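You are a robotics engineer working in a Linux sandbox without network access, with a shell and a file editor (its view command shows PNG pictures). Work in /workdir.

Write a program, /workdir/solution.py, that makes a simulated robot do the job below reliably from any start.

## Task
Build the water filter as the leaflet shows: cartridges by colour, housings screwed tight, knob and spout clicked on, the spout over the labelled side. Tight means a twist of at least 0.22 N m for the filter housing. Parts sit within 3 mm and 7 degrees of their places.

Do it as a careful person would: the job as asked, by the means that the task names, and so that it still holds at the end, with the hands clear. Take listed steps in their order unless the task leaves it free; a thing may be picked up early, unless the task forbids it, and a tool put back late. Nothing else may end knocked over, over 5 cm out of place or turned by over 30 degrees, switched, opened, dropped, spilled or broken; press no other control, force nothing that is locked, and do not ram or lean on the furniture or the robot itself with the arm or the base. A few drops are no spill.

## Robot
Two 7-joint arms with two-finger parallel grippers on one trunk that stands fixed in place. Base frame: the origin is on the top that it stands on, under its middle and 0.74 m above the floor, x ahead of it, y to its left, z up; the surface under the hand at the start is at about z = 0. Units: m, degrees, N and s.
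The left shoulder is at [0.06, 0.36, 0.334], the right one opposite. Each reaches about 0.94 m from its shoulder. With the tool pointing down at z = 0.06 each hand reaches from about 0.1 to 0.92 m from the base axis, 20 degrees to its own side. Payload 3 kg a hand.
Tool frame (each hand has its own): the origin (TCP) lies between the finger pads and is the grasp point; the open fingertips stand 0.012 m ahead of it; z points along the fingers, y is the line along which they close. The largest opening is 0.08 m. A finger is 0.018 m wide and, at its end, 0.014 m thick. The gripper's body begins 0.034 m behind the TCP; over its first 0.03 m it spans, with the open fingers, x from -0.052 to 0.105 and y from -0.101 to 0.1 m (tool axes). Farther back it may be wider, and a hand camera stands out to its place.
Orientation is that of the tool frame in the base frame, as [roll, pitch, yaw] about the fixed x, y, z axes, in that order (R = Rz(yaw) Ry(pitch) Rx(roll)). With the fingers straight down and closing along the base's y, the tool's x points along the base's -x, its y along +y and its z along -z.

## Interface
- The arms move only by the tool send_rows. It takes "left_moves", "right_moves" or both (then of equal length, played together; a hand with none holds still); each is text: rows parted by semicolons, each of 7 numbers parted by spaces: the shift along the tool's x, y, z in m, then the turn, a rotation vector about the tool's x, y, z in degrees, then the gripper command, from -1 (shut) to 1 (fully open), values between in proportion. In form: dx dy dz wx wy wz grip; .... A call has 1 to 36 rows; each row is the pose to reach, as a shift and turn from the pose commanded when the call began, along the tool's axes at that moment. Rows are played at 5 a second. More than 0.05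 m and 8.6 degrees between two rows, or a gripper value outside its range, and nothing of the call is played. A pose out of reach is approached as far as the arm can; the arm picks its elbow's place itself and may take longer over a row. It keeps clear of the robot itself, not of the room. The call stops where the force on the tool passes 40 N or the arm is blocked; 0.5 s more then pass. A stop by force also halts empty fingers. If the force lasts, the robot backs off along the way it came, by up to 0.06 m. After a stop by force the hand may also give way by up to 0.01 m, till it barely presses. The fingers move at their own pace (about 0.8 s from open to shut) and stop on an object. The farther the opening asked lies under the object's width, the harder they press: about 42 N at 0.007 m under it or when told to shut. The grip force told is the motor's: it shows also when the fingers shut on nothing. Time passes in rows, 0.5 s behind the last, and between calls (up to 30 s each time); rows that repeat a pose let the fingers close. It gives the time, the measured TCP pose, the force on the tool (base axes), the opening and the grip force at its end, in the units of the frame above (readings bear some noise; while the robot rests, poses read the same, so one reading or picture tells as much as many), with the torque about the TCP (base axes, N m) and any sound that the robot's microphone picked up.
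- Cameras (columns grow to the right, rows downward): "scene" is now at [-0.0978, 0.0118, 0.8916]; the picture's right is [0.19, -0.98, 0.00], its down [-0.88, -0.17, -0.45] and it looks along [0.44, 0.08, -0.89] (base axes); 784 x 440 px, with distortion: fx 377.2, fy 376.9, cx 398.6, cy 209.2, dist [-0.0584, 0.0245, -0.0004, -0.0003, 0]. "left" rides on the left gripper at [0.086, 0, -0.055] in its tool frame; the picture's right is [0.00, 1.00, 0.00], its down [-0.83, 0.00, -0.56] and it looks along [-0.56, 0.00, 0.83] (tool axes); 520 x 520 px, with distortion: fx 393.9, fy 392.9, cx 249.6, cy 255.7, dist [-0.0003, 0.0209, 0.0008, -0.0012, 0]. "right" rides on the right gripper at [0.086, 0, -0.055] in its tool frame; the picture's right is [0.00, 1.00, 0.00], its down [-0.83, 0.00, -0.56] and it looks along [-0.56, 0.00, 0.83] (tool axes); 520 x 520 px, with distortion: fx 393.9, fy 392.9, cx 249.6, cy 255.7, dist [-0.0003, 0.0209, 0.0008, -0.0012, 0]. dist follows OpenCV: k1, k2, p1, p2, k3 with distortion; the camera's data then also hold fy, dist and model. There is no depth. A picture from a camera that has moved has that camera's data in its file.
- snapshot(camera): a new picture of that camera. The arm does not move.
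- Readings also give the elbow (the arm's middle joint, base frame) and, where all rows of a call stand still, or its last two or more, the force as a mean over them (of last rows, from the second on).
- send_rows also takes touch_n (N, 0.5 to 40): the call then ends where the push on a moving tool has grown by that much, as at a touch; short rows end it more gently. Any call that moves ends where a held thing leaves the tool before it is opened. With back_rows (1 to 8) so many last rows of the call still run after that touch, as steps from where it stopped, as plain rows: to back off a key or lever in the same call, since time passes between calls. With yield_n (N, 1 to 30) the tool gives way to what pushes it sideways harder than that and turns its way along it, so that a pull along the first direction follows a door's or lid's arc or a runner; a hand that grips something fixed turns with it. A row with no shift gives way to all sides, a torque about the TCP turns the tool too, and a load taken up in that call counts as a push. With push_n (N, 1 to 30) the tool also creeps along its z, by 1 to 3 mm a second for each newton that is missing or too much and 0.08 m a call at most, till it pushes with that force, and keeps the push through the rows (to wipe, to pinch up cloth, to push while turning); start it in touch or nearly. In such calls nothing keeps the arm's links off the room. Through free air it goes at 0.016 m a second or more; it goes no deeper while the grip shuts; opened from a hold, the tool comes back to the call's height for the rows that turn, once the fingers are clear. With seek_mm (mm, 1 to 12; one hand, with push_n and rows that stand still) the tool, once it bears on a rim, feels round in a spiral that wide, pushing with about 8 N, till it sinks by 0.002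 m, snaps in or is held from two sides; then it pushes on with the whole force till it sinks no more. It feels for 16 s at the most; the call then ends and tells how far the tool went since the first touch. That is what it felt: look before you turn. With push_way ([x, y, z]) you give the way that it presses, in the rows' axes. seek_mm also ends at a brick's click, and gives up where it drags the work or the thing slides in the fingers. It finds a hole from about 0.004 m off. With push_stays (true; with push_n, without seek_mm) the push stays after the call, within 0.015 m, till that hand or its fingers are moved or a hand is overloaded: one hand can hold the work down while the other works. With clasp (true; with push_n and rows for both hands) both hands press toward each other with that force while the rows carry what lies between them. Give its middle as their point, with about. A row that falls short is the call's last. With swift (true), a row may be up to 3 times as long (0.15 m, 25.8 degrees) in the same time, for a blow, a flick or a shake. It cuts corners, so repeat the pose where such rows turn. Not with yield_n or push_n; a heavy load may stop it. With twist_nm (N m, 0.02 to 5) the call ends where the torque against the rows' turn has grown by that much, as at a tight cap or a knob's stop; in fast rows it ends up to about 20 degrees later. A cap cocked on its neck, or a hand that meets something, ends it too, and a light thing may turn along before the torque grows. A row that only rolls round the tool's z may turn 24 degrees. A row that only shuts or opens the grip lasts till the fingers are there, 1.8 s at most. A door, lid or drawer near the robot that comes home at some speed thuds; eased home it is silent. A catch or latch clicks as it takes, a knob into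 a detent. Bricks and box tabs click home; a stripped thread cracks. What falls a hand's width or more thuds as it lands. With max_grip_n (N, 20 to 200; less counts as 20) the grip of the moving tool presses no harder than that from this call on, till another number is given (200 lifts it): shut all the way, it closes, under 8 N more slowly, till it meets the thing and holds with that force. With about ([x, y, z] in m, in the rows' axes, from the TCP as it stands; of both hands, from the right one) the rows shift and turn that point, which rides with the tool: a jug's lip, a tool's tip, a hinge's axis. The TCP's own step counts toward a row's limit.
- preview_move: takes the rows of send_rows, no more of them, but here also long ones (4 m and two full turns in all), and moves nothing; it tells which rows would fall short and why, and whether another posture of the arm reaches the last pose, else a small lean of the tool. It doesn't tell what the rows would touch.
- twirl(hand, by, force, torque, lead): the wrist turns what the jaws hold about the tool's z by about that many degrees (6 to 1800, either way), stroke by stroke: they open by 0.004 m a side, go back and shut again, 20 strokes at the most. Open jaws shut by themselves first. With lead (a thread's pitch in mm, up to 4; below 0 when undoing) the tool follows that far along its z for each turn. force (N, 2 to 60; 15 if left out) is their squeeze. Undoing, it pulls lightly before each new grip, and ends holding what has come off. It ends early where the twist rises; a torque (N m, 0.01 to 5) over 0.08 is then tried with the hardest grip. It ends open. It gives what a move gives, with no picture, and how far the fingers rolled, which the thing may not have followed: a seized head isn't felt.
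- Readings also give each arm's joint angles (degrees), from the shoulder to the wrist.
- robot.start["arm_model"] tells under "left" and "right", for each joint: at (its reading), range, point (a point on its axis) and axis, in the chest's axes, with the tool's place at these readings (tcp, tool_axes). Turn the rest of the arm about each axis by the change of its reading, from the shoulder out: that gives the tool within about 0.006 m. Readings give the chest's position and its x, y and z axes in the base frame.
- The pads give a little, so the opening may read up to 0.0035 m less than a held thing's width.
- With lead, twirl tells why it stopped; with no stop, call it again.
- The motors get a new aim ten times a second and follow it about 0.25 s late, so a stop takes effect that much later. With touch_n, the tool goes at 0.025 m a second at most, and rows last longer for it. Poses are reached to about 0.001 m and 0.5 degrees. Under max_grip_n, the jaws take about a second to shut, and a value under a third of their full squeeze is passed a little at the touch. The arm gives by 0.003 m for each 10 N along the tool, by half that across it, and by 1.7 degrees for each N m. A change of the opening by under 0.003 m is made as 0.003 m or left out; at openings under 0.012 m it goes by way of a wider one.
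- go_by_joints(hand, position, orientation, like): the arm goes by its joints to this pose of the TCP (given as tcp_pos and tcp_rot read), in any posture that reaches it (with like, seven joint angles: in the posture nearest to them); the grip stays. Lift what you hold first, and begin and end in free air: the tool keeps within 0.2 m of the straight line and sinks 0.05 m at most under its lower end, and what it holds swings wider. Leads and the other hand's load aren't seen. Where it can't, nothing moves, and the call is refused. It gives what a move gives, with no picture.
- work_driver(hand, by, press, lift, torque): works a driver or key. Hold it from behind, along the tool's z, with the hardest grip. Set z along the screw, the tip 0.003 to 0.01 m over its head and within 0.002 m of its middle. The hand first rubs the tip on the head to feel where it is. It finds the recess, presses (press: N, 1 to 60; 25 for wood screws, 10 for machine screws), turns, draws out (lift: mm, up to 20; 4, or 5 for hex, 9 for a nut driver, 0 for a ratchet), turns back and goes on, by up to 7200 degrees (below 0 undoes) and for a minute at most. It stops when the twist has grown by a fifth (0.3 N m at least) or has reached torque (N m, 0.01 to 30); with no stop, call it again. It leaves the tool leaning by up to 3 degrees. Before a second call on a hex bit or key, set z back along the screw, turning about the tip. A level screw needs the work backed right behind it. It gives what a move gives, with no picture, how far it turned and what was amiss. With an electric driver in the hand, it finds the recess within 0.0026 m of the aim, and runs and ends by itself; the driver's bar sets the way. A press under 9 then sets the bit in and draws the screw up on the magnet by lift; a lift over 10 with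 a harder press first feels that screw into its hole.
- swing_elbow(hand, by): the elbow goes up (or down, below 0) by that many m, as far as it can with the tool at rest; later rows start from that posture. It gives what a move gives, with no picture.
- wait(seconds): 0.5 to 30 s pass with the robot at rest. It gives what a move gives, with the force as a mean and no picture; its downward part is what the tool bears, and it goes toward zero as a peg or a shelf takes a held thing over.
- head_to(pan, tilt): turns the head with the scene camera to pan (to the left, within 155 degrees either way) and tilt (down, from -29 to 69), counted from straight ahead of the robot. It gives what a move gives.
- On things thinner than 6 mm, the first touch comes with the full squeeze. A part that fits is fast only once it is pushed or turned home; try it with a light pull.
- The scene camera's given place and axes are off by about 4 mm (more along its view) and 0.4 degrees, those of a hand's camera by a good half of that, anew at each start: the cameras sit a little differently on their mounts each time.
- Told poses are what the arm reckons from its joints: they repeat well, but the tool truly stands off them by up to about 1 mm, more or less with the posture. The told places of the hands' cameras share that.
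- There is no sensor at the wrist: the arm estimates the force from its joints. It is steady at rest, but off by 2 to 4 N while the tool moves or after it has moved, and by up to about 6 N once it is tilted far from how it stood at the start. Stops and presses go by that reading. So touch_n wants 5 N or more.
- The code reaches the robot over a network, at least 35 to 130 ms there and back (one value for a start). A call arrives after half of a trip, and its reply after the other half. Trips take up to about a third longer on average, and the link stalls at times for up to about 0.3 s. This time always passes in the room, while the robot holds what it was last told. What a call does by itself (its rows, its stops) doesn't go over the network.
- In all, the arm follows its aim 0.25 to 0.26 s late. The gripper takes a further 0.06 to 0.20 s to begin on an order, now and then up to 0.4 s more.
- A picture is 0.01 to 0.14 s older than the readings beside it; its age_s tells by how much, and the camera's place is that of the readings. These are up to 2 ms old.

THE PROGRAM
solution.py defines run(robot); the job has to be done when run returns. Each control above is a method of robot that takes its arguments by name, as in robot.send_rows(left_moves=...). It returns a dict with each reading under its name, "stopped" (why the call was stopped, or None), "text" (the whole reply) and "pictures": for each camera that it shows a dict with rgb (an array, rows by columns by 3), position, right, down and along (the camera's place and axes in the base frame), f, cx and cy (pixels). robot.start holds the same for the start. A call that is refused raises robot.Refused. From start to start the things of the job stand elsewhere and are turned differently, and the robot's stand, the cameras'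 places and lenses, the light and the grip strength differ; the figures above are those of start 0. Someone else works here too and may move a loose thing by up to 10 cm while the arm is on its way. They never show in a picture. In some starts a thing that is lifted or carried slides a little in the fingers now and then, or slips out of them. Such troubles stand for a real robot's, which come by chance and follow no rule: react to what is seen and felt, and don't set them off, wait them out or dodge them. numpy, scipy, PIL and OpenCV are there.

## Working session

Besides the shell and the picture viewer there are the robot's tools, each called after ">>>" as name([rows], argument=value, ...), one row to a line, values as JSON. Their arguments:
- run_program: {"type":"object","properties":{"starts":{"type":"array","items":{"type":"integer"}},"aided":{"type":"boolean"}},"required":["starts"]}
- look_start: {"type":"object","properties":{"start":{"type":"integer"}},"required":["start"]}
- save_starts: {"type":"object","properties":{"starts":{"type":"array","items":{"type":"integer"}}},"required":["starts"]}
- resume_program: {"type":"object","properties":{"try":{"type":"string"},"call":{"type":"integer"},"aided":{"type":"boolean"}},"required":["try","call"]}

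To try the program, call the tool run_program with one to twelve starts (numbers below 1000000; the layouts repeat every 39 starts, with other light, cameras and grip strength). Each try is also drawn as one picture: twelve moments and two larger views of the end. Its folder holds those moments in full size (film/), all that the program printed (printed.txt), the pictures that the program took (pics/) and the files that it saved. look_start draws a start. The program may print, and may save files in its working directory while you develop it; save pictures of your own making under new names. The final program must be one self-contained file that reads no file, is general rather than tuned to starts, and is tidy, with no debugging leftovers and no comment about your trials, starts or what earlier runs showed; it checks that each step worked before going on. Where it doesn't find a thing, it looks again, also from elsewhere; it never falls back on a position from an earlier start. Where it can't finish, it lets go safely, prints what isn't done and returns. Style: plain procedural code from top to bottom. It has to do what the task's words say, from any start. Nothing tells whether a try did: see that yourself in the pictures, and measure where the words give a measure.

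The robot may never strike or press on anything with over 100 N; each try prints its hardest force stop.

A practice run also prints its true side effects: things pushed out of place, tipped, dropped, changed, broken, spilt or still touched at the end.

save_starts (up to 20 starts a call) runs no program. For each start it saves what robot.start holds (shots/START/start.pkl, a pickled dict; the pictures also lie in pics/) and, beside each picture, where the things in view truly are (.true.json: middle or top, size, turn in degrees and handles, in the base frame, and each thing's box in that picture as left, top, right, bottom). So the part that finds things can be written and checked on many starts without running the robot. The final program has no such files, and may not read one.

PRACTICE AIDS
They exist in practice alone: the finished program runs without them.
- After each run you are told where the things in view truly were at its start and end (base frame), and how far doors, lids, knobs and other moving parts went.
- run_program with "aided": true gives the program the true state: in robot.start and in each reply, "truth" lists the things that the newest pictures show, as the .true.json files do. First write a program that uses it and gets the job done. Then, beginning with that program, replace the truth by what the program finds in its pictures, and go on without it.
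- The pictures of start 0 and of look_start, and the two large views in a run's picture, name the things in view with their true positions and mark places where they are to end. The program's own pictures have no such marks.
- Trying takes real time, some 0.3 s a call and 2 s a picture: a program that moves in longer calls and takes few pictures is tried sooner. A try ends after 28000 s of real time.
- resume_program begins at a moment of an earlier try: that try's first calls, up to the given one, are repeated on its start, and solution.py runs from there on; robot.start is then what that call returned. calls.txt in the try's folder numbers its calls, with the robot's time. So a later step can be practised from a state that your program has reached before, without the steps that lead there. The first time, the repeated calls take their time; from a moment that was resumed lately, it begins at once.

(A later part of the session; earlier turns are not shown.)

View /workdir/view/a.png

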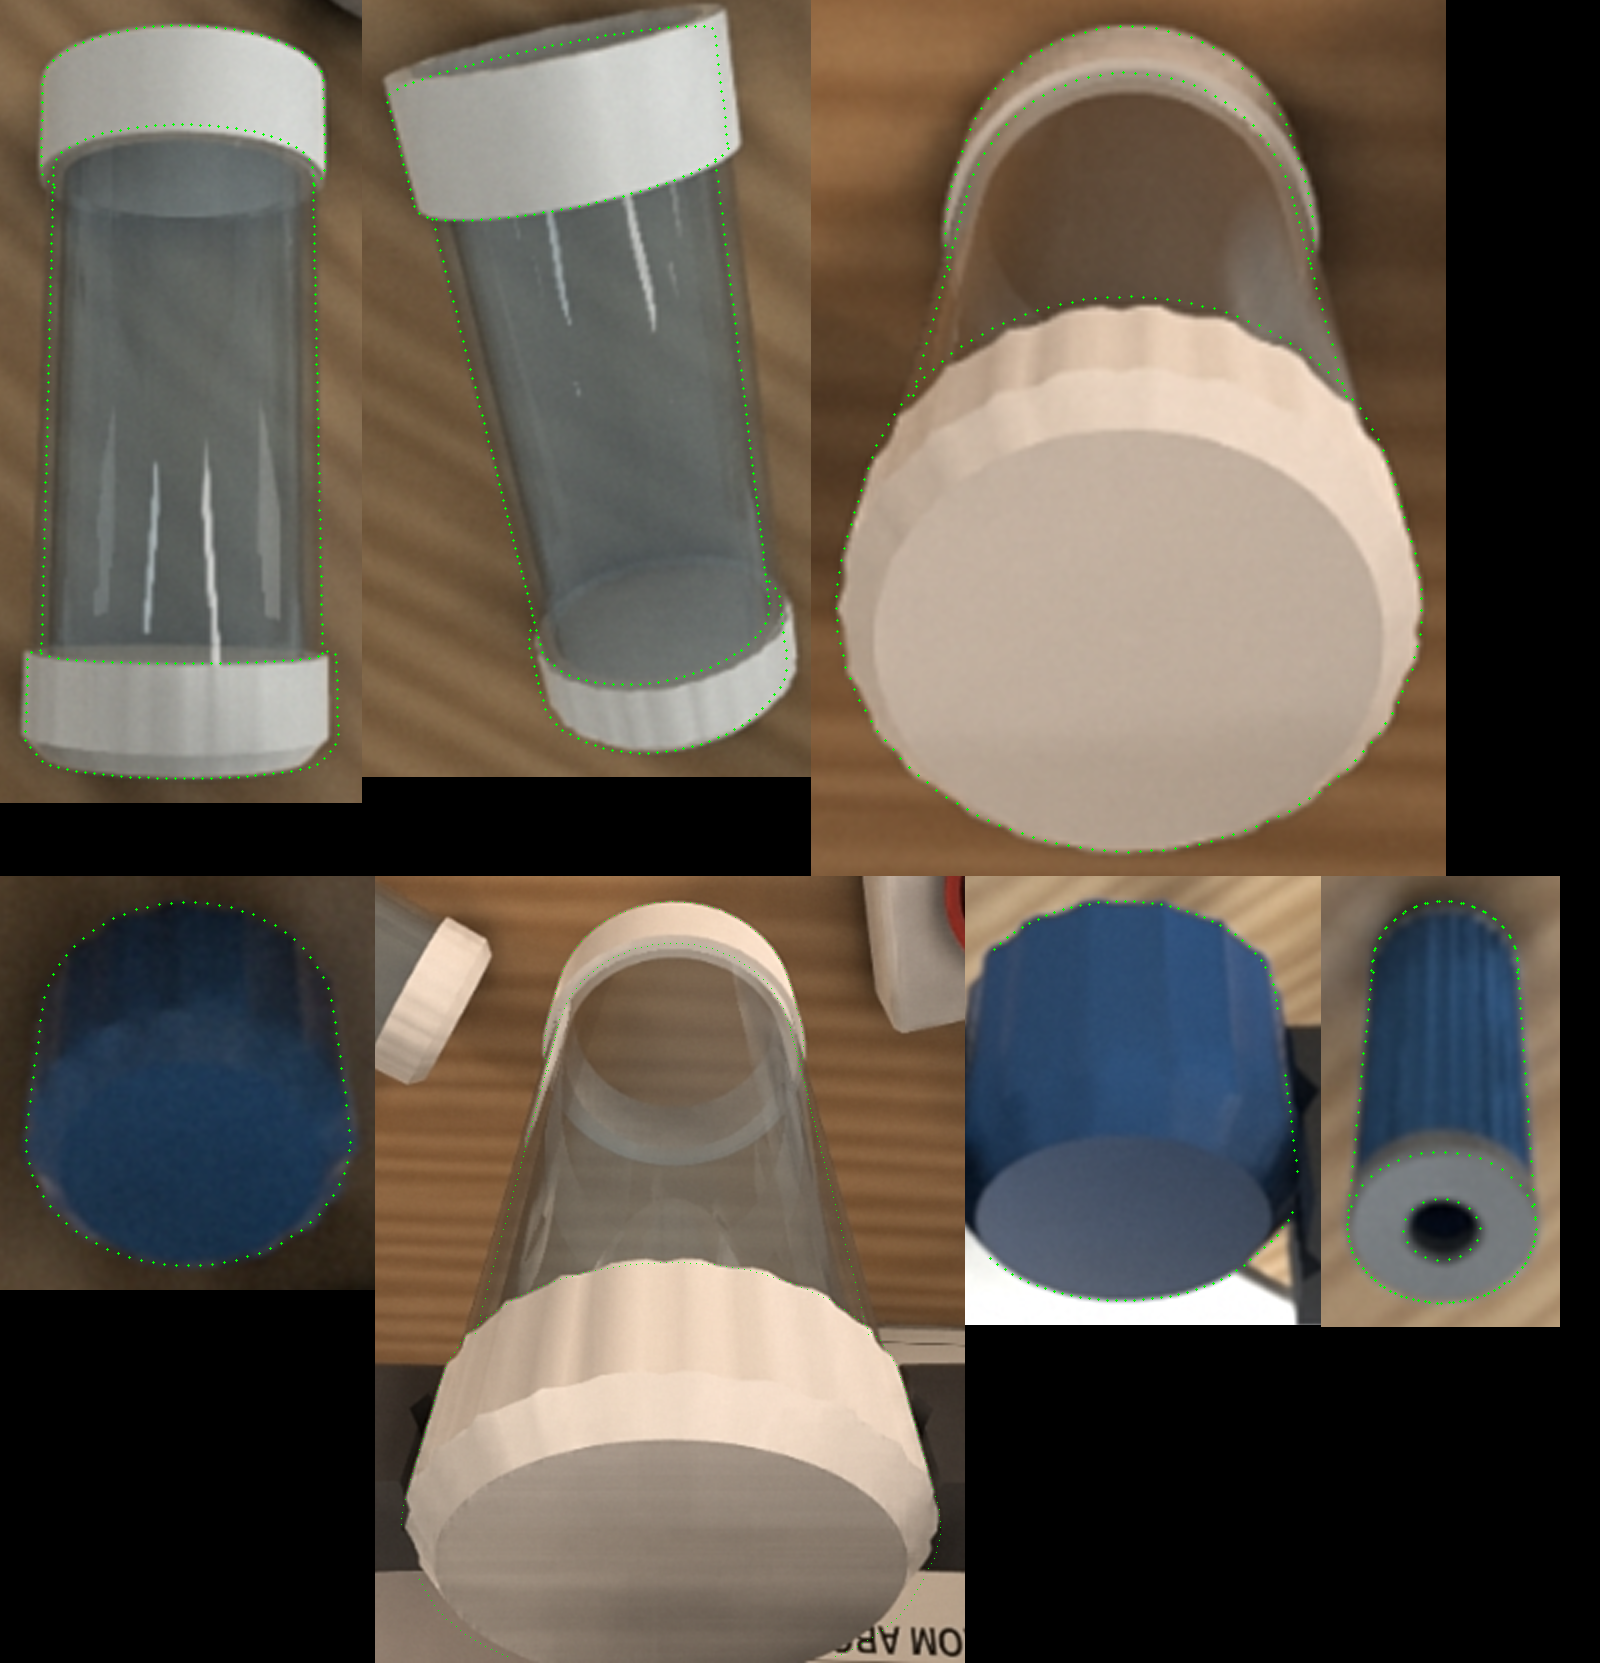

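```bash
cd /workdir; ls; ls src dev; wc -l src/*.py; cat src/p1.py
```

```text
dev
pics
runs
shots
solution.py
src
start0
view
dev:
D1.pkl
data.py
e1.py
e10.py
e11.py
e12.py
e13.py
e2.py
e3.py
e4.py
e5.py
e6.py
e7.py
e8.py
e9.py
lib0.py
mont.py
off.py
t1.py
t2.py
t3.py
t4.py
t5.py
t6.py
t7.py
t8.py
t9.py
vis0.py

src:
p1.py
p2.py
p3.py
p4.py
  205 src/p1.py
  108 src/p2.py
   93 src/p3.py
  188 src/p4.py
  594 total
"""Build the water filter in the leaflet's order: rings, cartridges, housings, knob, spout.

Things are found by their colours in overhead pictures and measured by fitting their outlines to
close pictures. Every move is checked against a model of the table, the things and the robot.
Poses are 4 x 4 matrices in the base frame; lengths are in metres and angles in degrees.
"""
import itertools
import time

import cv2
import numpy as np
from scipy.sparse.csgraph import dijkstra
from scipy.spatial.transform import Rotation

state = {}
things = {}


class Trouble(Exception):
    """A step did not go as planned."""


# ---------------------------------------------------------------------------------- geometry

X, Y, Z = 0, 1, 2
inverse = np.linalg.inv


def length(vectors):
    return np.sqrt(np.einsum('...i,...i', vectors, vectors))


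def ramp(value, low, high):
    return np.clip((value - low) / (high - low), 0, 1)


def shift(x=0.0, y=0.0, z=0.0):
    offset = np.stack(np.broadcast_arrays(x, y, z), -1)
    pose = np.zeros(offset.shape[:-1] + (4, 4)) + np.eye(4)
    pose[..., :3, 3] = offset
    return pose


def turn(axis, degrees):
    angle = np.radians(degrees)
    i, j = (axis + 1) % 3, (axis + 2) % 3
    pose = np.zeros(np.shape(angle) + (4, 4)) + np.eye(4)
    pose[..., i, i] = pose[..., j, j] = np.cos(angle)
    pose[..., j, i] = np.sin(angle)
    pose[..., i, j] = -np.sin(angle)
    return pose


def as_pose(motion):
    """The pose of six numbers: a shift and a rotation vector."""
    pose = shift(*motion[:3])
    pose[:3, :3] = Rotation.from_rotvec(np.radians(motion[3:])).as_matrix()
    return pose


def as_motion(pose):
    return np.r_[pose[:3, 3], np.degrees(Rotation.from_matrix(pose[:3, :3]).as_rotvec())]


def apply(pose, points):
    return points @ np.swapaxes(pose[..., :3, :3], -1, -2) + pose[..., None, :3, 3]


def tilt_of(pose):
    return np.degrees(np.arccos(np.clip(pose[Z, Z], -1, 1)))


def grid(xs, ys, zs):
    return np.stack(np.meshgrid(xs, ys, zs, indexing='ij'), -1).reshape(-1, 3).astype(float)


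def circles(*rims, x=0.0, y=0.0, count=40):
    """Points on level circles, each given as (radius, height)."""
    angle = np.linspace(0, 2 * np.pi, count, endpoint=False)
    return np.vstack([np.c_[x + r * np.cos(angle), y + r * np.sin(angle), z + 0 * angle]
                      for r, z in rims])


def block(xs, ys, zs, frame=np.eye(4)):
    """A solid is (pose, half sizes, radius): a block has no radius, a rod no half width."""
    low, high = np.sort([xs, ys, zs], 1).T
    return frame @ shift(*(low + high) / 2), (high - low) / 2, 0.0


def rod(radius, zs, x=0.0, y=0.0, frame=np.eye(4)):
    return frame @ shift(x, y, np.mean(zs)), np.array([0, 0, np.ptp(zs) / 2]), radius


def placed(pose, solids):
    return [(pose @ frame, half, radius) for frame, half, radius in solids]


def skin(solids, gap=0.013):
    """Points on the surfaces of solids."""
    found = []
    for frame, half, radius in solids:
        xs, ys, zs = (np.linspace(-h, h, int(2 * h / gap) + 2) for h in half)
        if radius:
            points = circles(*[(radius, z) for z in zs], count=int(6.3 * radius / gap) + 4)
        else:
            points = grid(xs, ys, zs)
            points = points[np.isclose(abs(points), half).any(1)]
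        found.append(apply(frame, points))
    return np.vstack(found)


def distance(points, solids, most=0.12):
    """How far each point is from the nearest solid; below zero inside."""
    flat = points.reshape(-1, 3)
    least = np.full(len(flat), most)
    for frame, half, radius in solids:
        local = abs((flat - frame[:3, 3]) @ frame[:3, :3]) - half
        near = np.flatnonzero((local[:, X] < most + radius) & (local[:, Y] < most + radius))
        x, y, z = local[near].T
        side = np.hypot(x.clip(0), y.clip(0)) + np.maximum(x, y).clip(None, 0) - radius
        gap = np.hypot(side.clip(0), z.clip(0)) + np.maximum(side, z).clip(None, 0)
        least[near] = np.minimum(least[near], gap)
    return least.reshape(points.shape[:-1])


def first_hit(origin, directions, solids, grow):
    """How far rays of unit length run before they enter one of the grown solids."""
    nearest = np.full(len(directions), np.inf)
    for frame, half, radius in solids:
        start = (origin - frame[:3, 3]) @ frame[:3, :3]
        way = frame[:3, :3].T @ directions.T + 1e-12
        size = half + grow + [radius, radius, 0]
        middle, reach = -start[:, None] / way, abs(size[:, None] / way)
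        enter, leave = (middle - reach).max(0), (middle + reach).min(0)
        if radius:
            square = way[X] ** 2 + way[Y] ** 2
            middle = -(start[:2] @ way[:2]) / square
            inside = middle ** 2 + (size[X] ** 2 - start[:2] @ start[:2]) / square
            reach = np.sqrt(inside.clip(0))
            enter, leave = np.maximum(enter, middle - reach), np.minimum(leave, middle + reach)
        nearest = np.where((enter < leave) & (enter > 0), np.minimum(nearest, enter), nearest)
    return nearest


# ---------------------------------------------------------------------------------- the parts
# A part's frame has its origin in the middle of its underside as it is fitted, z up.

NECKS = (-0.135, -0.05, 0.035)
SOCKET, STEM = 0.105, 0.152
COLOURS = ('beige', 'black', 'blue')
RINGS_ON_BOARD = (-0.110, -0.023, 0.064)
SPOUT_ON_BOARD = shift(0.124, 0.010, 0.0125) @ turn(Y, 3)
ARCH = shift(0.035, 0, 0.125)
LEAFLET_FRONT = shift(-0.095) @ turn(Y, 19.5)
SIZE = {'ring': (0.0285, 0.005), 'cartridge': (0.0185, 0.112), 'housing': (0.0285, 0.13),
        'knob': (0.014, 0.02)}

SOLIDS = {
    'base': [block((-0.178, 0.178), (-0.043, 0.043), (0, 0.035)),
             *[rod(0.023, (0.036, 0.053), x) for x in NECKS],
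             *[rod(0.006, (0.036, 0.063), x) for x in NECKS],
             rod(0.0105, (0.036, 0.058), SOCKET), rod(0.011, (0.036, 0.044), STEM),
             rod(0.003, (0.044, 0.055), STEM)],
    'board': [block((-0.15, 0.15), (-0.04, 0.04), (0, 0.012)),
              block((-0.142, 0.096), (-0.014, 0.014), (0.012, 0.02)),
              rod(0.0095, (0.012, 0.032), 0.124, 0.010)],
    'leaflet': [block((0, 0.004), (-0.21, 0.21), (0, 0.282), LEAFLET_FRONT),
                block((0, 0.004), (-0.21, 0.21), (0, 0.282), turn(Z, 180) @ LEAFLET_FRONT)],
    'ring': [rod(0.0275, (0.0005, 0.0045))],
    'cartridge': [rod(0.0185, (0, 0.112))],
    'housing': [rod(0.0285, (0, 0.018)), rod(0.026, (0.018, 0.112)), rod(0.0285, (0.112, 0.127)),
                rod(0.026, (0.127, 0.13))],
    'knob': [rod(0.0135, (0, 0.02))],
    'spout': [rod(0.005, (0, 0.125)), rod(0.009, (0.02, 0.043)), rod(0.005, (0.11, 0.125), 0.07),
              *[rod(0.005, (-0.007, 0.007), -0.0345, 0, ARCH @ turn(Y, a))
                for a in np.arange(11.25, 180, 22.5)]],
}


def rounded_rectangle(half_x, half_y, radius, z):
    return np.vstack([circles((radius, z), x=x * (half_x - radius), y=y * (half_y - radius), count=12)
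                      for x in (-1, 1) for y in (-1, 1)])


# Each set of points stands for the outline of its convex hull.
OUTLINES = {
    'base': [np.vstack([rounded_rectangle(0.18, 0.045, 0.004, z) for z in (0.004, 0.032)]
                       + [rounded_rectangle(0.177, 0.042, 0.002, z) for z in (0, 0.036)]),
             *[circles((0.023, 0.036), (0.023, 0.052), (0.022, 0.053), x=x) for x in NECKS],
             *[grid([x - 0.016, x + 0.016], [-0.04, -0.032], [0.0362]) for x in NECKS[1:]],
             circles((0.0105, 0.036), (0.0105, 0.058), x=SOCKET)],
    'board': [grid([-0.15, 0.15], [-0.04, 0.04], [0, 0.012])],
    'ring': [circles((0.0272, 0), (0.0285, 0.0013), (0.0285, 0.0037), (0.0272, 0.005))],
    'cartridge': [circles((0.0185, 0), (0.0185, 0.112)), circles((0.0185, 0.112)),
                  circles((0.0075, 0.112)), circles((0.0185, 0)), circles((0.0075, 0))],
    'housing': [circles((0.0285, 0), (0.0285, 0.018)), circles((0.026, 0.018), (0.026, 0.112)),
                circles((0.0285, 0.112), (0.0285, 0.127), (0.026, 0.13))],
    'knob': [circles((0.014, 0), (0.014, 0.018), (0.012, 0.02))],
    'spout': [circles((0.009, 0.02), (0.009, 0.043)), circles((0.009, 0.043)),
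              circles((0.005, 0.045), (0.005, 0.125)), circles((0.005, 0.11), (0.005, 0.125), x=0.07),
              *[apply(ARCH @ turn(Y, np.array([a, a + 22.5])),
                      circles((0.005, 0), x=-0.035, count=16)).reshape(-1, 3)
                for a in np.arange(0, 180, 22.5)]],
}
```

```bash
cd /workdir; cat src/p2.py; cat src/p3.py
```

```text
# ---------------------------------------------------------------------------------- the robot's shape

HANDS = ('left', 'right')
OTHER = {'left': 'right', 'right': 'left'}
MIRROR = {'left': -1, 'right': 1}
UPPER_ARM, FOREARM, HAND = np.array([[0.0825, 0, 0.316], [-0.0825, 0, 0.384], [-0.088, 0, 0.207]])
JOINT_AXES = (Z, Y, Z, Y, Z, Y, Z)
JOINT_OFFSETS = {3: UPPER_ARM, 4: FOREARM, 6: HAND}
LOWEST = np.array([-164, -99, -164, 6, -164, -33, -209])
HIGHEST = np.array([164, 99, 164, 174, 164, 179, 119])
PARKED = np.array([25., -22, -45, 90, 0, 100, -30])
OVERHEAD = np.array([0., -19, 0, 117, 0, 117, 0])
ASIDE = np.array([[23., 7, 0, 91, 18, 122, 27], [-20, -5, 0, 105, -15, 122, 60]])
FINGERTIP = 0.013
MAST = [rod(0.025, (0, 0.9), frame=turn(Y, -6.8)), rod(0.06, (0, 0.1))]

# Balls that cover an arm: link, centre in the link's frame, radius.
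BALLS = np.array([
    [0, 0, 0, -0.27, 0.085], [0, -0.08, 0, -0.28, 0.08], [1, 0, 0, -0.17, 0.06],
    [1, 0, -0.03, -0.09, 0.06], [1, 0, -0.07, 0, 0.062], [1, 0, 0, 0, 0.06], [2, 0, 0.07, 0, 0.062],
    [2, 0, 0.035, 0.08, 0.06], [2, 0, 0, 0.16, 0.058], [3, 0, 0, 0.23, 0.058],
    [3, 0.045, 0.03, 0.28, 0.058], [3, 0.0825, 0.055, 0.316, 0.056], [4, 0, -0.055, 0, 0.056],
    [4, -0.045, -0.03, 0.04, 0.058], [4, -0.0825, 0, 0.1, 0.058], [5, 0, 0, -0.22, 0.058],
    [5, 0, 0.04, -0.17, 0.045], [5, 0, 0.07, -0.115, 0.04], [5, 0, 0.08, -0.06, 0.04],
    [5, 0, 0.075, 0, 0.055], [6, 0, 0, 0, 0.055], [6, -0.088, 0, -0.035, 0.05],
    [6, -0.088, 0, 0.02, 0.05], [7, 0, 0, -0.13, 0.047], [7, 0, 0.075, -0.11, 0.03],
    [7, 0, -0.075, -0.11, 0.03], [7, 0, 0.077, -0.06, 0.032], [7, 0, -0.077, -0.06, 0.032],
    [7, 0, 0.035, -0.065, 0.034], [7, 0, -0.035, -0.065, 0.034], [7, -0.03, 0, -0.06, 0.028],
    [7, 0.093, 0, -0.065, 0.028], [7, 0.05, 0, -0.08, 0.018], [7, 0, 0.048, -0.012, 0.026],
    [7, 0, -0.048, -0.012, 0.026], [7, 0, 0, -0.01, 0.026]])
BALL_LINK, BALL_RADIUS = BALLS[:, 0].astype(int), BALLS[:, 4]

GRIPPER_BODY = [block((-0.022, 0.022), (-0.102, 0.102), (-0.034, -0.115)),
                block((-0.052, -0.022), (-0.018, 0.018), (-0.04, -0.08)),
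                block((0.07, 0.113), (-0.016, 0.016), (-0.042, -0.088)),
                block((0.022, 0.07), (-0.012, 0.012), (-0.06, -0.095))]


def fingers(opening):
    finger = [block((-0.009, 0.009), (0, 0.015), (-0.009, FINGERTIP)),
              block((-0.0105, 0.0105), (-0.012, 0), (-0.03, 0), shift(0, 0.015, -0.008) @ turn(X, 27))]
    return placed(shift(y=opening / 2), finger) + placed(turn(Z, 180) @ shift(y=opening / 2), finger)


def links(hand, posture):
    """The frames of an arm's eight links; the last is the tool's."""
    frames = [shift(0.06, -0.36 * MIRROR[hand], 0.334) + np.zeros(np.shape(posture)[:-1] + (4, 4))]
    for joint, axis in enumerate(JOINT_AXES):
        step = turn(axis, posture[..., joint] * (MIRROR[hand] if axis == Z else 1))
        step[..., :3, 3] = JOINT_OFFSETS.get(joint, 0)
        frames.append(frames[-1] @ step)
    return np.stack(frames, -3)


def tool_at(hand, posture):
    return links(hand, posture)[..., -1, :, :]


def arm_balls(hand, posture):
    frames = links(hand, posture)[..., BALL_LINK, :3, :]
    return np.einsum('...nij,nj->...ni', frames[..., :3], BALLS[:, 1:4]) + frames[..., 3]


def postures(hand, tool):
    """The postures that reach a tool pose, for the last joint in steps of four degrees."""
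    mirror = MIRROR[hand]
    last = np.arange(LOWEST[6] + 3, HIGHEST[6], 4.0)
    wrist = tool @ turn(Z, -mirror * last) @ shift(*-HAND)
    reach = wrist[:, :3, 3] - [0.06, -0.36 * mirror, 0.334]
    upper, fore = length(UPPER_ARM), length(FOREARM)
    cosine = (length(reach) ** 2 - upper ** 2 - fore ** 2) / (2 * upper * fore)
    elbow = np.degrees(np.arccos(cosine.clip(-1, 1)) + np.arctan2(UPPER_ARM[X], UPPER_ARM[Z])
                       - np.arctan2(FOREARM[X], FOREARM[Z]))
    in_forearm = turn(Y, -elbow)[:, :3, :3] @ UPPER_ARM + FOREARM
    in_wrist = np.einsum('nji,nj->ni', wrist[:, :3, :3], reach)
    sine = -in_wrist[:, Y] / in_forearm[:, X]
    possible = (abs(cosine) < 1) & (abs(sine) < 1)
    angle = np.degrees(np.arcsin(sine.clip(-1, 1)))
    found = []
    for roll, flip in itertools.product((angle, 180 - angle), (1, -1)):
        bend = np.degrees(np.arctan2(in_forearm[:, X] * np.cos(np.radians(roll)), in_forearm[:, Z])
                          - np.arctan2(in_wrist[:, X], in_wrist[:, Z]))
        arm = wrist @ turn(Y, -bend) @ turn(Z, -roll) @ turn(Y, -elbow)
        shoulder = np.degrees([mirror * np.arctan2(flip * arm[:, Y, Z], flip * arm[:, X, Z]),
                               flip * np.arccos(arm[:, Z, Z].clip(-1, 1)),
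                               mirror * np.arctan2(flip * arm[:, Z, Y], -flip * arm[:, Z, X])])
        posture = (np.c_[shoulder.T, elbow, mirror * roll, bend, last] - LOWEST) % 360 + LOWEST
        found.append(posture[possible & (posture < HIGHEST).all(1)])
    return np.vstack(found)


def follow(hand, posture, goal):
    """Where the least joint motion leads on a short way to the goal, and whether it arrives."""
    signs = np.array([MIRROR[hand] if axis == Z else 1 for axis in JOINT_AXES])
    for _ in range(3):
        frames = links(hand, posture)[..., :3, :]
        tool = frames[..., -1, :, :]
        twist = sum(np.cross(tool[..., i], goal[..., :3, i]) for i in range(3)) / 2
        error = np.concatenate([goal[..., :3, 3] - tool[..., 3], 0.3 * twist], -1)
        axes = np.stack([frames[..., i + 1, :, axis] for i, axis in enumerate(JOINT_AXES)], -2)
        axes = axes * signs[:, None]
        levers = tool[..., None, :, 3] - frames[..., 1:, :, 3]
        effect = np.concatenate([np.cross(axes, levers), 0.3 * axes], -1)
        normal = np.swapaxes(effect, -1, -2) @ effect + 1e-5 * np.eye(6)
        posture = posture + np.degrees(effect @ np.linalg.solve(normal, error[..., None]))[..., 0]
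    return posture, length(error) < 0.002


# ---------------------------------------------------------------------------------- moving the hands

def call(control, **arguments):
    state['reply'] = getattr(state['robot'], control)(**arguments)
    return state['reply']


def reading(hand, name):
    return np.array(state['reply'][f'{hand}_{name}'], float)


def joints(hand):
    return reading(hand, 'joint angles')


def tool_pose(hand):
    pose = shift(*reading(hand, 'tcp_pos'))
    pose[:3, :3] = Rotation.from_euler('xyz', reading(hand, 'tcp_rot'), degrees=True).as_matrix()
    return pose


def heard(*sounds):
    lines = [line for line in state['reply']['text'].splitlines() if line.startswith('heard')]
    return any(sound in line for sound in sounds for line in lines)


def check_load(hand):
    """Notice a thing that has left the fingers, and keep the place of one that has not."""
    load = state['load']
    if load and load['hand'] == hand:
        if reading(hand, 'finger_gap') < min(load['gap'] - 0.002, 0.6 * load['gap']):
            state['load'] = None
            raise Trouble(f'the {load["name"]} left the fingers')
        things[load['name']]['pose'] = tool_pose(hand) @ load['hold']


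def play(hand, motions, **options):
    """Play rows, each a motion from the present pose; tell why they were stopped, if so."""
    rows = ';'.join(' '.join(f'{n:.5f}' for n in (*motion, state['grip'][hand])) for motion in motions)
    stopped = call('send_rows', **{f'{hand}_moves': rows}, **options)['stopped']
    check_load(hand)
    return stopped


def set_fingers(hand, opening, **options):
    state['grip'][hand] = opening / 0.04 - 1
    play(hand, [np.zeros(6)], **options)


def slide(hand, goal, speed=0.16, **options):
    """Move the tool in a straight line; tell why it was stopped, if so."""
    motion = as_motion(inverse(tool_pose(hand)) @ goal)
    count = int(max(length(motion[:3]) * 5 / speed, length(motion[3:]) / 6)) + 1
    parts = np.arange(1, min(count, 36) + 1) / count
    stopped = play(hand, [motion * part for part in parts], **options)
    return slide(hand, goal, speed, **options) if count > 36 and not stopped else stopped


def reach(hand, goal, speed=0.16, within=0.002, tip=np.zeros(3)):
    """Move through free air, and correct until the tip, given in the tool's frame, is in place."""
    for _ in range(3):
        if slide(hand, goal, speed):
            raise Trouble('the hand met something on its way')
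        miss = length(apply(tool_pose(hand), tip[None]) - apply(goal, tip[None]))[0]
        if miss < within:
            return
    if miss > 0.003:
        raise Trouble('the hand fell short of its goal')


def lower_to_touch(hand, goal, force=7, speed=0.02):
    """Move toward the goal until something is felt; tell how far above the goal that was."""
    slide(hand, goal, speed, touch_n=force)
    return tool_pose(hand)[Z, 3] - goal[Z, 3]


def swing(hand, posture):
    """Go straight in joint space, in legs on which the tool keeps near a straight line."""
    start = joints(hand)
    path = tool_at(hand, np.linspace(start, posture, 9))[:, :3, 3]
    stray = length(path - np.linspace(path[0], path[-1], 9)).max()
    if stray > 0.16 or path[:, Z].min() < min(path[0, Z], path[-1, Z]) - 0.035:
        swing(hand, (start + posture) / 2)
        return swing(hand, posture)
    tool = tool_at(hand, posture)
    angles = Rotation.from_matrix(tool[:3, :3]).as_euler('xyz', degrees=True)
    reply = call('go_by_joints', hand=hand, position=tool[:3, 3].tolist(),
                 orientation=angles.tolist(), like=posture.tolist())
    check_load(hand)
    if reply['stopped'] or length(tool_pose(hand)[:3, 3] - tool[:3, 3]) > 0.01:
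        raise Trouble('the arm was stopped on its way')
```

```bash
cd /workdir; cat src/p4.py; cat dev/off.py; cat dev/t9.py; nproc; free -g
```

```text
# ---------------------------------------------------------------------------------- pictures

def project(view, points):
    """The pixels of points, and how far ahead of the camera they lie."""
    local = (points - view['pose'][:3, 3]) @ view['pose'][:3, :3]
    ahead = local[..., Z].clip(1e-4)
    x, y = local[..., X] / ahead, local[..., Y] / ahead
    k1, k2, p1, p2, k3 = view['dist']
    square = np.minimum(x * x + y * y, 4)
    radial = 1 + square * (k1 + square * (k2 + square * k3))
    u = x * radial + 2 * p1 * x * y + p2 * (square + 2 * x * x)
    v = y * radial + 2 * p2 * x * y + p1 * (square + 2 * y * y)
    return np.stack([view['f'] * u + view['cx'], view['fy'] * v + view['cy']], -1)


def in_frame(view, pixels):
    height, width = view['image'].shape[:2]
    u, v = pixels[..., 0], pixels[..., 1]
    return (u > 2) & (u < width - 3) & (v > 2) & (v < height - 3)


def sample(view, image, points):
    """The picture's values at those of the points that lie in it."""
    pixels = project(view, points)
    u, v = np.rint(pixels[in_frame(view, pixels)]).astype(int).T
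    return image[v, u]


def colour_maps(view):
    """How much each pixel is of each colour, judged against the table's wood in this camera."""
    red, green, blue = np.moveaxis(np.log(view['image'] + 4), -1, 0)
    colour = np.stack([red - blue, green - (red + blue) / 2, (red + green + blue) / 3], -1)
    if view['camera'] not in state['wood']:
        table = sample(view, colour, grid(np.arange(0.15, 0.7, 0.01), np.arange(-0.5, 0.5, 0.01), 0))
        state['wood'][view['camera']] = np.median(table[table[:, 0] > np.median(table[:, 0]) - 0.2], 0)
    warmth, tint, light = np.moveaxis(colour - state['wood'][view['camera']], -1, 0)
    maps = {'light': light, 'black': ramp(light, -0.6, -1.0),
            'red': ramp(tint, -0.04, -0.16) * ramp(warmth, -0.3, -0.1),
            'blue': ramp(warmth, -0.7, -1.0) * ramp(light, -1.7, -1.3),
            'grey': ramp(warmth, -0.22, -0.4) * ramp(warmth, -0.95, -0.75) * ramp(light, -1.2, -0.9)}
    maps['wood'] = ramp(warmth, -0.38, -0.2) * (1 - maps['red'])
    maps['beige'] = ramp(warmth, -0.45, -0.33) * ramp(tint - 0.12 * warmth, 0.005, 0.03)
    maps['beige'] *= 1 - maps['black']
    return maps


def robot_solids(camera):
    """What of the robot may stand in a camera's view."""
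    solids = list(MAST)
    for hand in HANDS:
        shown = (BALL_LINK < 7) | (hand != camera)
        solids += [rod(r, (-0.8 * r, 0.8 * r), frame=shift(*centre))
                   for centre, r in zip(arm_balls(hand, joints(hand))[shown], BALL_RADIUS[shown])]
        solids += placed(tool_pose(hand), fingers(reading(hand, 'finger_gap')))
    return solids


def take_picture(camera):
    time.sleep(0.2)
    picture = call('snapshot', camera=camera)['pictures'][camera]
    left, _, right = np.linalg.svd(np.column_stack([picture[k] for k in ('right', 'down', 'along')]))
    pose = shift(*picture['position'])
    pose[:3, :3] = left @ right
    view = {key: picture[key] for key in ('f', 'fy', 'cx', 'cy', 'dist')}
    view.update(camera=camera, pose=pose @ state['mount'].get(camera, np.eye(4)),
                image=cv2.GaussianBlur(picture['rgb'].astype(np.float32), (0, 0), 0.7),
                robot=robot_solids(camera))
    view['maps'] = colour_maps(view)
    return view


def solids_of(names):
    return [solid for name in names
            for solid in placed(things[name]['pose'], SOLIDS[things[name]['kind']])]


def all_but(*names):
    return [name for name in things if name not in names]


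# ---------------------------------------------------------------------------------- fitting outlines

def outline_points(view, kind, pose, hiding):
    """Points, in the thing's frame, on its visible outlines, with the outlines' normals."""
    points, normals = [], []
    for part in OUTLINES[kind]:
        pixels = project(view, apply(pose, part)).clip(-1e4, 1e4)
        corners = cv2.convexHull(pixels.astype(np.float32), returnPoints=False).ravel()
        ends = np.roll(corners, -1)
        sides = pixels[ends] - pixels[corners]
        run = np.r_[0, np.cumsum(length(sides))]
        at = np.arange(1.5, run[-1], max(3, run[-1] / 600))
        side = np.searchsorted(run, at, 'right') - 1
        share = ((at - run[side]) / length(sides[side]))[:, None]
        points.append(part[corners[side]] * (1 - share) + part[ends[side]] * share)
        normals.append(sides[side, ::-1] * [1, -1] / length(sides[side])[:, None])
    points, normals = np.vstack(points), np.vstack(normals)
    origin = view['pose'][:3, 3]
    rays = apply(pose, points) - origin
    far = length(rays)
    rays /= far[:, None]
    shown = (in_frame(view, project(view, apply(pose, points)))
             & (first_hit(origin, rays, placed(pose, SOLIDS[kind]), -0.0006) > far - 0.002)
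             & (first_hit(origin, rays, hiding + view['robot'], 0.0015) > far - 0.003))
    return points[shown], normals[shown]


def edge_strengths(view, pixels, normals, offsets):
    """How sharply the colour changes at these offsets along each normal."""
    along = np.r_[offsets[0] - 0.5, offsets, offsets[-1] + 0.5]
    line = (pixels[:, None] + along[:, None] * normals[:, None]).astype(np.float32)
    colours = cv2.remap(view['image'], line[..., 0], line[..., 1], cv2.INTER_CUBIC,
                        borderMode=cv2.BORDER_REPLICATE)
    change = colours[:, 2:] - colours[:, :-2]
    brightness = change.mean(-1)
    return np.hypot(brightness, 2 * length(change - brightness[..., None]))


def best_guess(strengths, offsets, effects, now):
    """Search at random, ever more narrowly, for the change that lays most outline on edges."""
    gain = ramp(strengths, 2, 9) * (strengths >= cv2.dilate(strengths, np.ones((1, 9))) * 0.7)
    rows = np.arange(len(gain))[:, None]
    guesses = np.zeros((1, len(now)))
    for spread in (1.0, 0.6, 0.35, 0.2, 0.1, 0.05):
        guesses = np.repeat(guesses, 1500 // len(guesses), 0)
        guesses[1:] += state['random'].normal(0, spread, guesses[1:].shape)
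        blurred = cv2.GaussianBlur(gain, (41, 1), 1 + 4 * spread)
        at = np.rint((effects @ guesses.T - offsets[0]) * 2).astype(int).clip(0, len(offsets) - 1)
        score = blurred[rows, at].mean(0) / blurred.max(1).mean().clip(1e-6)
        guesses = guesses[np.argsort(0.004 * length(guesses + now) ** 2 - score)[:30]]
    return guesses[0]


def fit(views, kind, pose, frame, spread, hiding, mount_spread=np.zeros(6)):
    """Fit a thing's outlines to pictures.

    The thing may shift and turn in the given frame, and the camera on its mount, by about the
    given spreads. Returns the thing's pose, the camera's correction and the share of the outline
    that lies on edges.
    """
    spread = np.r_[spread, mount_spread]
    steps = np.diag(spread)[spread > 0]
    change = np.zeros(len(steps))

    def posed(change):
        motion = change @ steps
        return frame @ as_pose(motion[:6]) @ inverse(frame) @ pose, as_pose(motion[6:])

    def pixels_of(view, points, change):
        thing, mount = posed(change)
        return project(dict(view, pose=view['pose'] @ mount), apply(thing, points))

    for span in (45, 12, 4, 2.5, 2):
        offsets = np.arange(-span, span + 0.1, 0.5)
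        strengths, effects = [], []
        for view in views:
            thing, mount = posed(change)
            points, normals = outline_points(dict(view, pose=view['pose'] @ mount), kind, thing, hiding)
            if len(points):
                pixels = pixels_of(view, points, change)
                strengths.append(edge_strengths(view, pixels, normals, offsets))
                effects.append(np.column_stack([
                    ((pixels_of(view, points, change + 0.01 * step) - pixels) * normals).sum(1) * 100
                    for step in np.eye(len(change))]))
        if sum(map(len, strengths)) < 12:
            return pose, np.eye(4), 0.0
        strengths, effects = np.vstack(strengths), np.vstack(effects)
        if span > 5:
            scale = span / 45
            some = slice(None, None, len(strengths) // 400 + 1)
            change = change + scale * best_guess(strengths[some], offsets, effects[some] * scale,
                                                 change / scale * (span == 45))
            continue
        middle, before, after = strengths[:, 1:-1], strengths[:, :-2], strengths[:, 2:]
        peaks = middle * (middle >= after) * (middle > before) * np.exp(-(offsets[1:-1] / span) ** 2)
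        at = np.arange(len(peaks)), peaks.argmax(1)
        bend = np.maximum(2 * middle[at] - before[at] - after[at], 1e-6)
        miss = offsets[1:-1][at[1]] + (0.25 * (after[at] - before[at]) / bend).clip(-0.5, 0.5)
        weight = ramp(peaks.max(1), 2, 7)
        step = np.zeros(len(change))
        for tolerance in (span / 2, span / 3, 0.7, 0.6):
            trust = weight / (1 + ((miss - effects @ step) / tolerance) ** 2) ** 2
            normal = effects.T @ (effects * trust[:, None]) + np.eye(len(change))
            step = np.linalg.solve(normal, effects.T @ (trust * miss) - change)
        change = change + step
    return *posed(change), float(np.mean(weight * np.exp(-(miss - effects @ step) ** 2)))

import sys,pickle,glob,types,numpy as np,cv2
np.set_printoptions(precision=4,suppress=True,linewidth=220)
def build(parts=None):
    src=''.join(open(f).read() for f in sorted(glob.glob('/workdir/src/p*.py')))
    m=types.ModuleType('sol'); exec(compile(src,'sol','exec'),m.__dict__); m.time=types.SimpleNamespace(sleep=lambda s:0); return m
def load(f):
    p=pickle.load(open(f,'rb'))
    if 'png' in p: p['rgb']=cv2.imdecode(p['png'],1)
    return p
def reset(m):
    m.state.clear(); m.things.clear(); m.state.update(wood={},mount={},random=np.random.default_rng(0),load=None)
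def view(m,p,cam=None):
    cam=cam or p.get('cam','right')
    class R:
        def snapshot(s,camera): return dict(p.get('reply',{}),pictures={camera:p})
    m.state['robot']=R()
    if 'reply' not in p:
        old=m.robot_solids
        if 'tool' in p:
            T=np.eye(4); T[:3,3],T[:3,:3]=p['tool']; m.robot_solids=lambda c:m.placed(T,m.fingers(p['gap']))
        else: m.robot_solids=lambda c:[]
        m.state['wood'].setdefault(cam,np.array([.55,.05,4.6]))
        v=m.take_picture(cam); m.robot_solids=old
    else: v=m.take_picture(cam)
    v['rgb']=p['rgb']; v['truth']=p.get('truth'); return v
def overlay(m,v,items,sc=2,crop=True,hiding=[]):
    im=cv2.resize(v['rgb'][:,:,::-1],None,fx=sc,fy=sc,interpolation=cv2.INTER_CUBIC); U=[]
    for kind,T in items:
        P,N=m.outline_points(v,kind,T,hiding); uv=(m.project(v,m.apply(T,P))+.5)*sc-.5; U.append(uv)
        for q in uv: cv2.circle(im,(int(round(q[0])),int(round(q[1]))),1 if sc>2 else 0,(0,255,0),-1)
    U=np.vstack(U)
    if crop and len(U):
        a=(U.min(0)-25).clip(0).astype(int); b=(U.max(0)+25).astype(int); im=im[a[1]:b[1],a[0]:b[0]]
    return im
def sheet(ims,out,W=1600):
    rows=[];cur=[];w=0
    for i in ims:
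        if w+i.shape[1]>W and cur: rows.append(cur);cur=[];w=0
        cur.append(i[:,:W]);w+=i.shape[1]
    rows.append(cur); R=[]
    for r in rows:
        H=max(i.shape[0] for i in r); x=np.hstack([cv2.copyMakeBorder(i,0,H-i.shape[0],0,0,0) for i in r]); R.append(cv2.copyMakeBorder(x,0,0,0,max(0,W-x.shape[1]),0)[:,:W])
    cv2.imwrite(out,np.vstack(R))
import sys,time; sys.path.insert(0,'dev')
from off import *
m=build(); reset(m); S=m.shift; ims=[]
def go(f,kind,T,spread,frame=None,sc=3):
    v=view(m,load(f)); t=time.time(); fr=S(*T[:3,3]) if frame is None else frame
    T2,_,q=m.fit([v],kind,T,fr,spread,[]); print(f,kind,m.as_motion(T2),round(q,2),round(time.time()-t,2)); ims.append(overlay(m,v,[(kind,T2)],sc))
go('runs/013_start0/h0.pkl','housing',S(0.386,-0.236,0.0285)@m.turn(2,41)@m.turn(1,90)@S(z=-0.065),[.005,.005,.003,0,0,4])
go('runs/013_start0/h4.pkl','housing',S(0.386,-0.236,0.0285)@m.turn(2,41)@m.turn(1,90)@S(z=-0.065),[.005,.005,.003,0,0,4])
go('runs/014_start23/h4.pkl','housing',S(0.349,-0.202,0),[.005,.005,.003,0,0,0],sc=4)
go('runs/013_start39/k0.pkl','knob',S(0.333,0.248,0),[.005,.005,.003,0,0,0],sc=4)
go('runs/014_start23/h4b.pkl','housing',S(0.348,-0.203,0.1),[.004,.004,.004,2,2,0],S(0.348,-0.203,0.22),sc=2)
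go('runs/014_start2/k0b.pkl','knob',S(0.491,0.262,0.282),[.004,.004,.004,2,2,0],sc=3)
go('runs/014_start2/k0b.pkl','cartridge',S(0.427,0.331,0),[.005,.005,.003,0,0,0],sc=4)
sheet(ims,'view/a.png')
2
               total        used        free      shared  buff/cache   available
Mem:               3           0           3           0           0           3
Swap:              0           0           0
```

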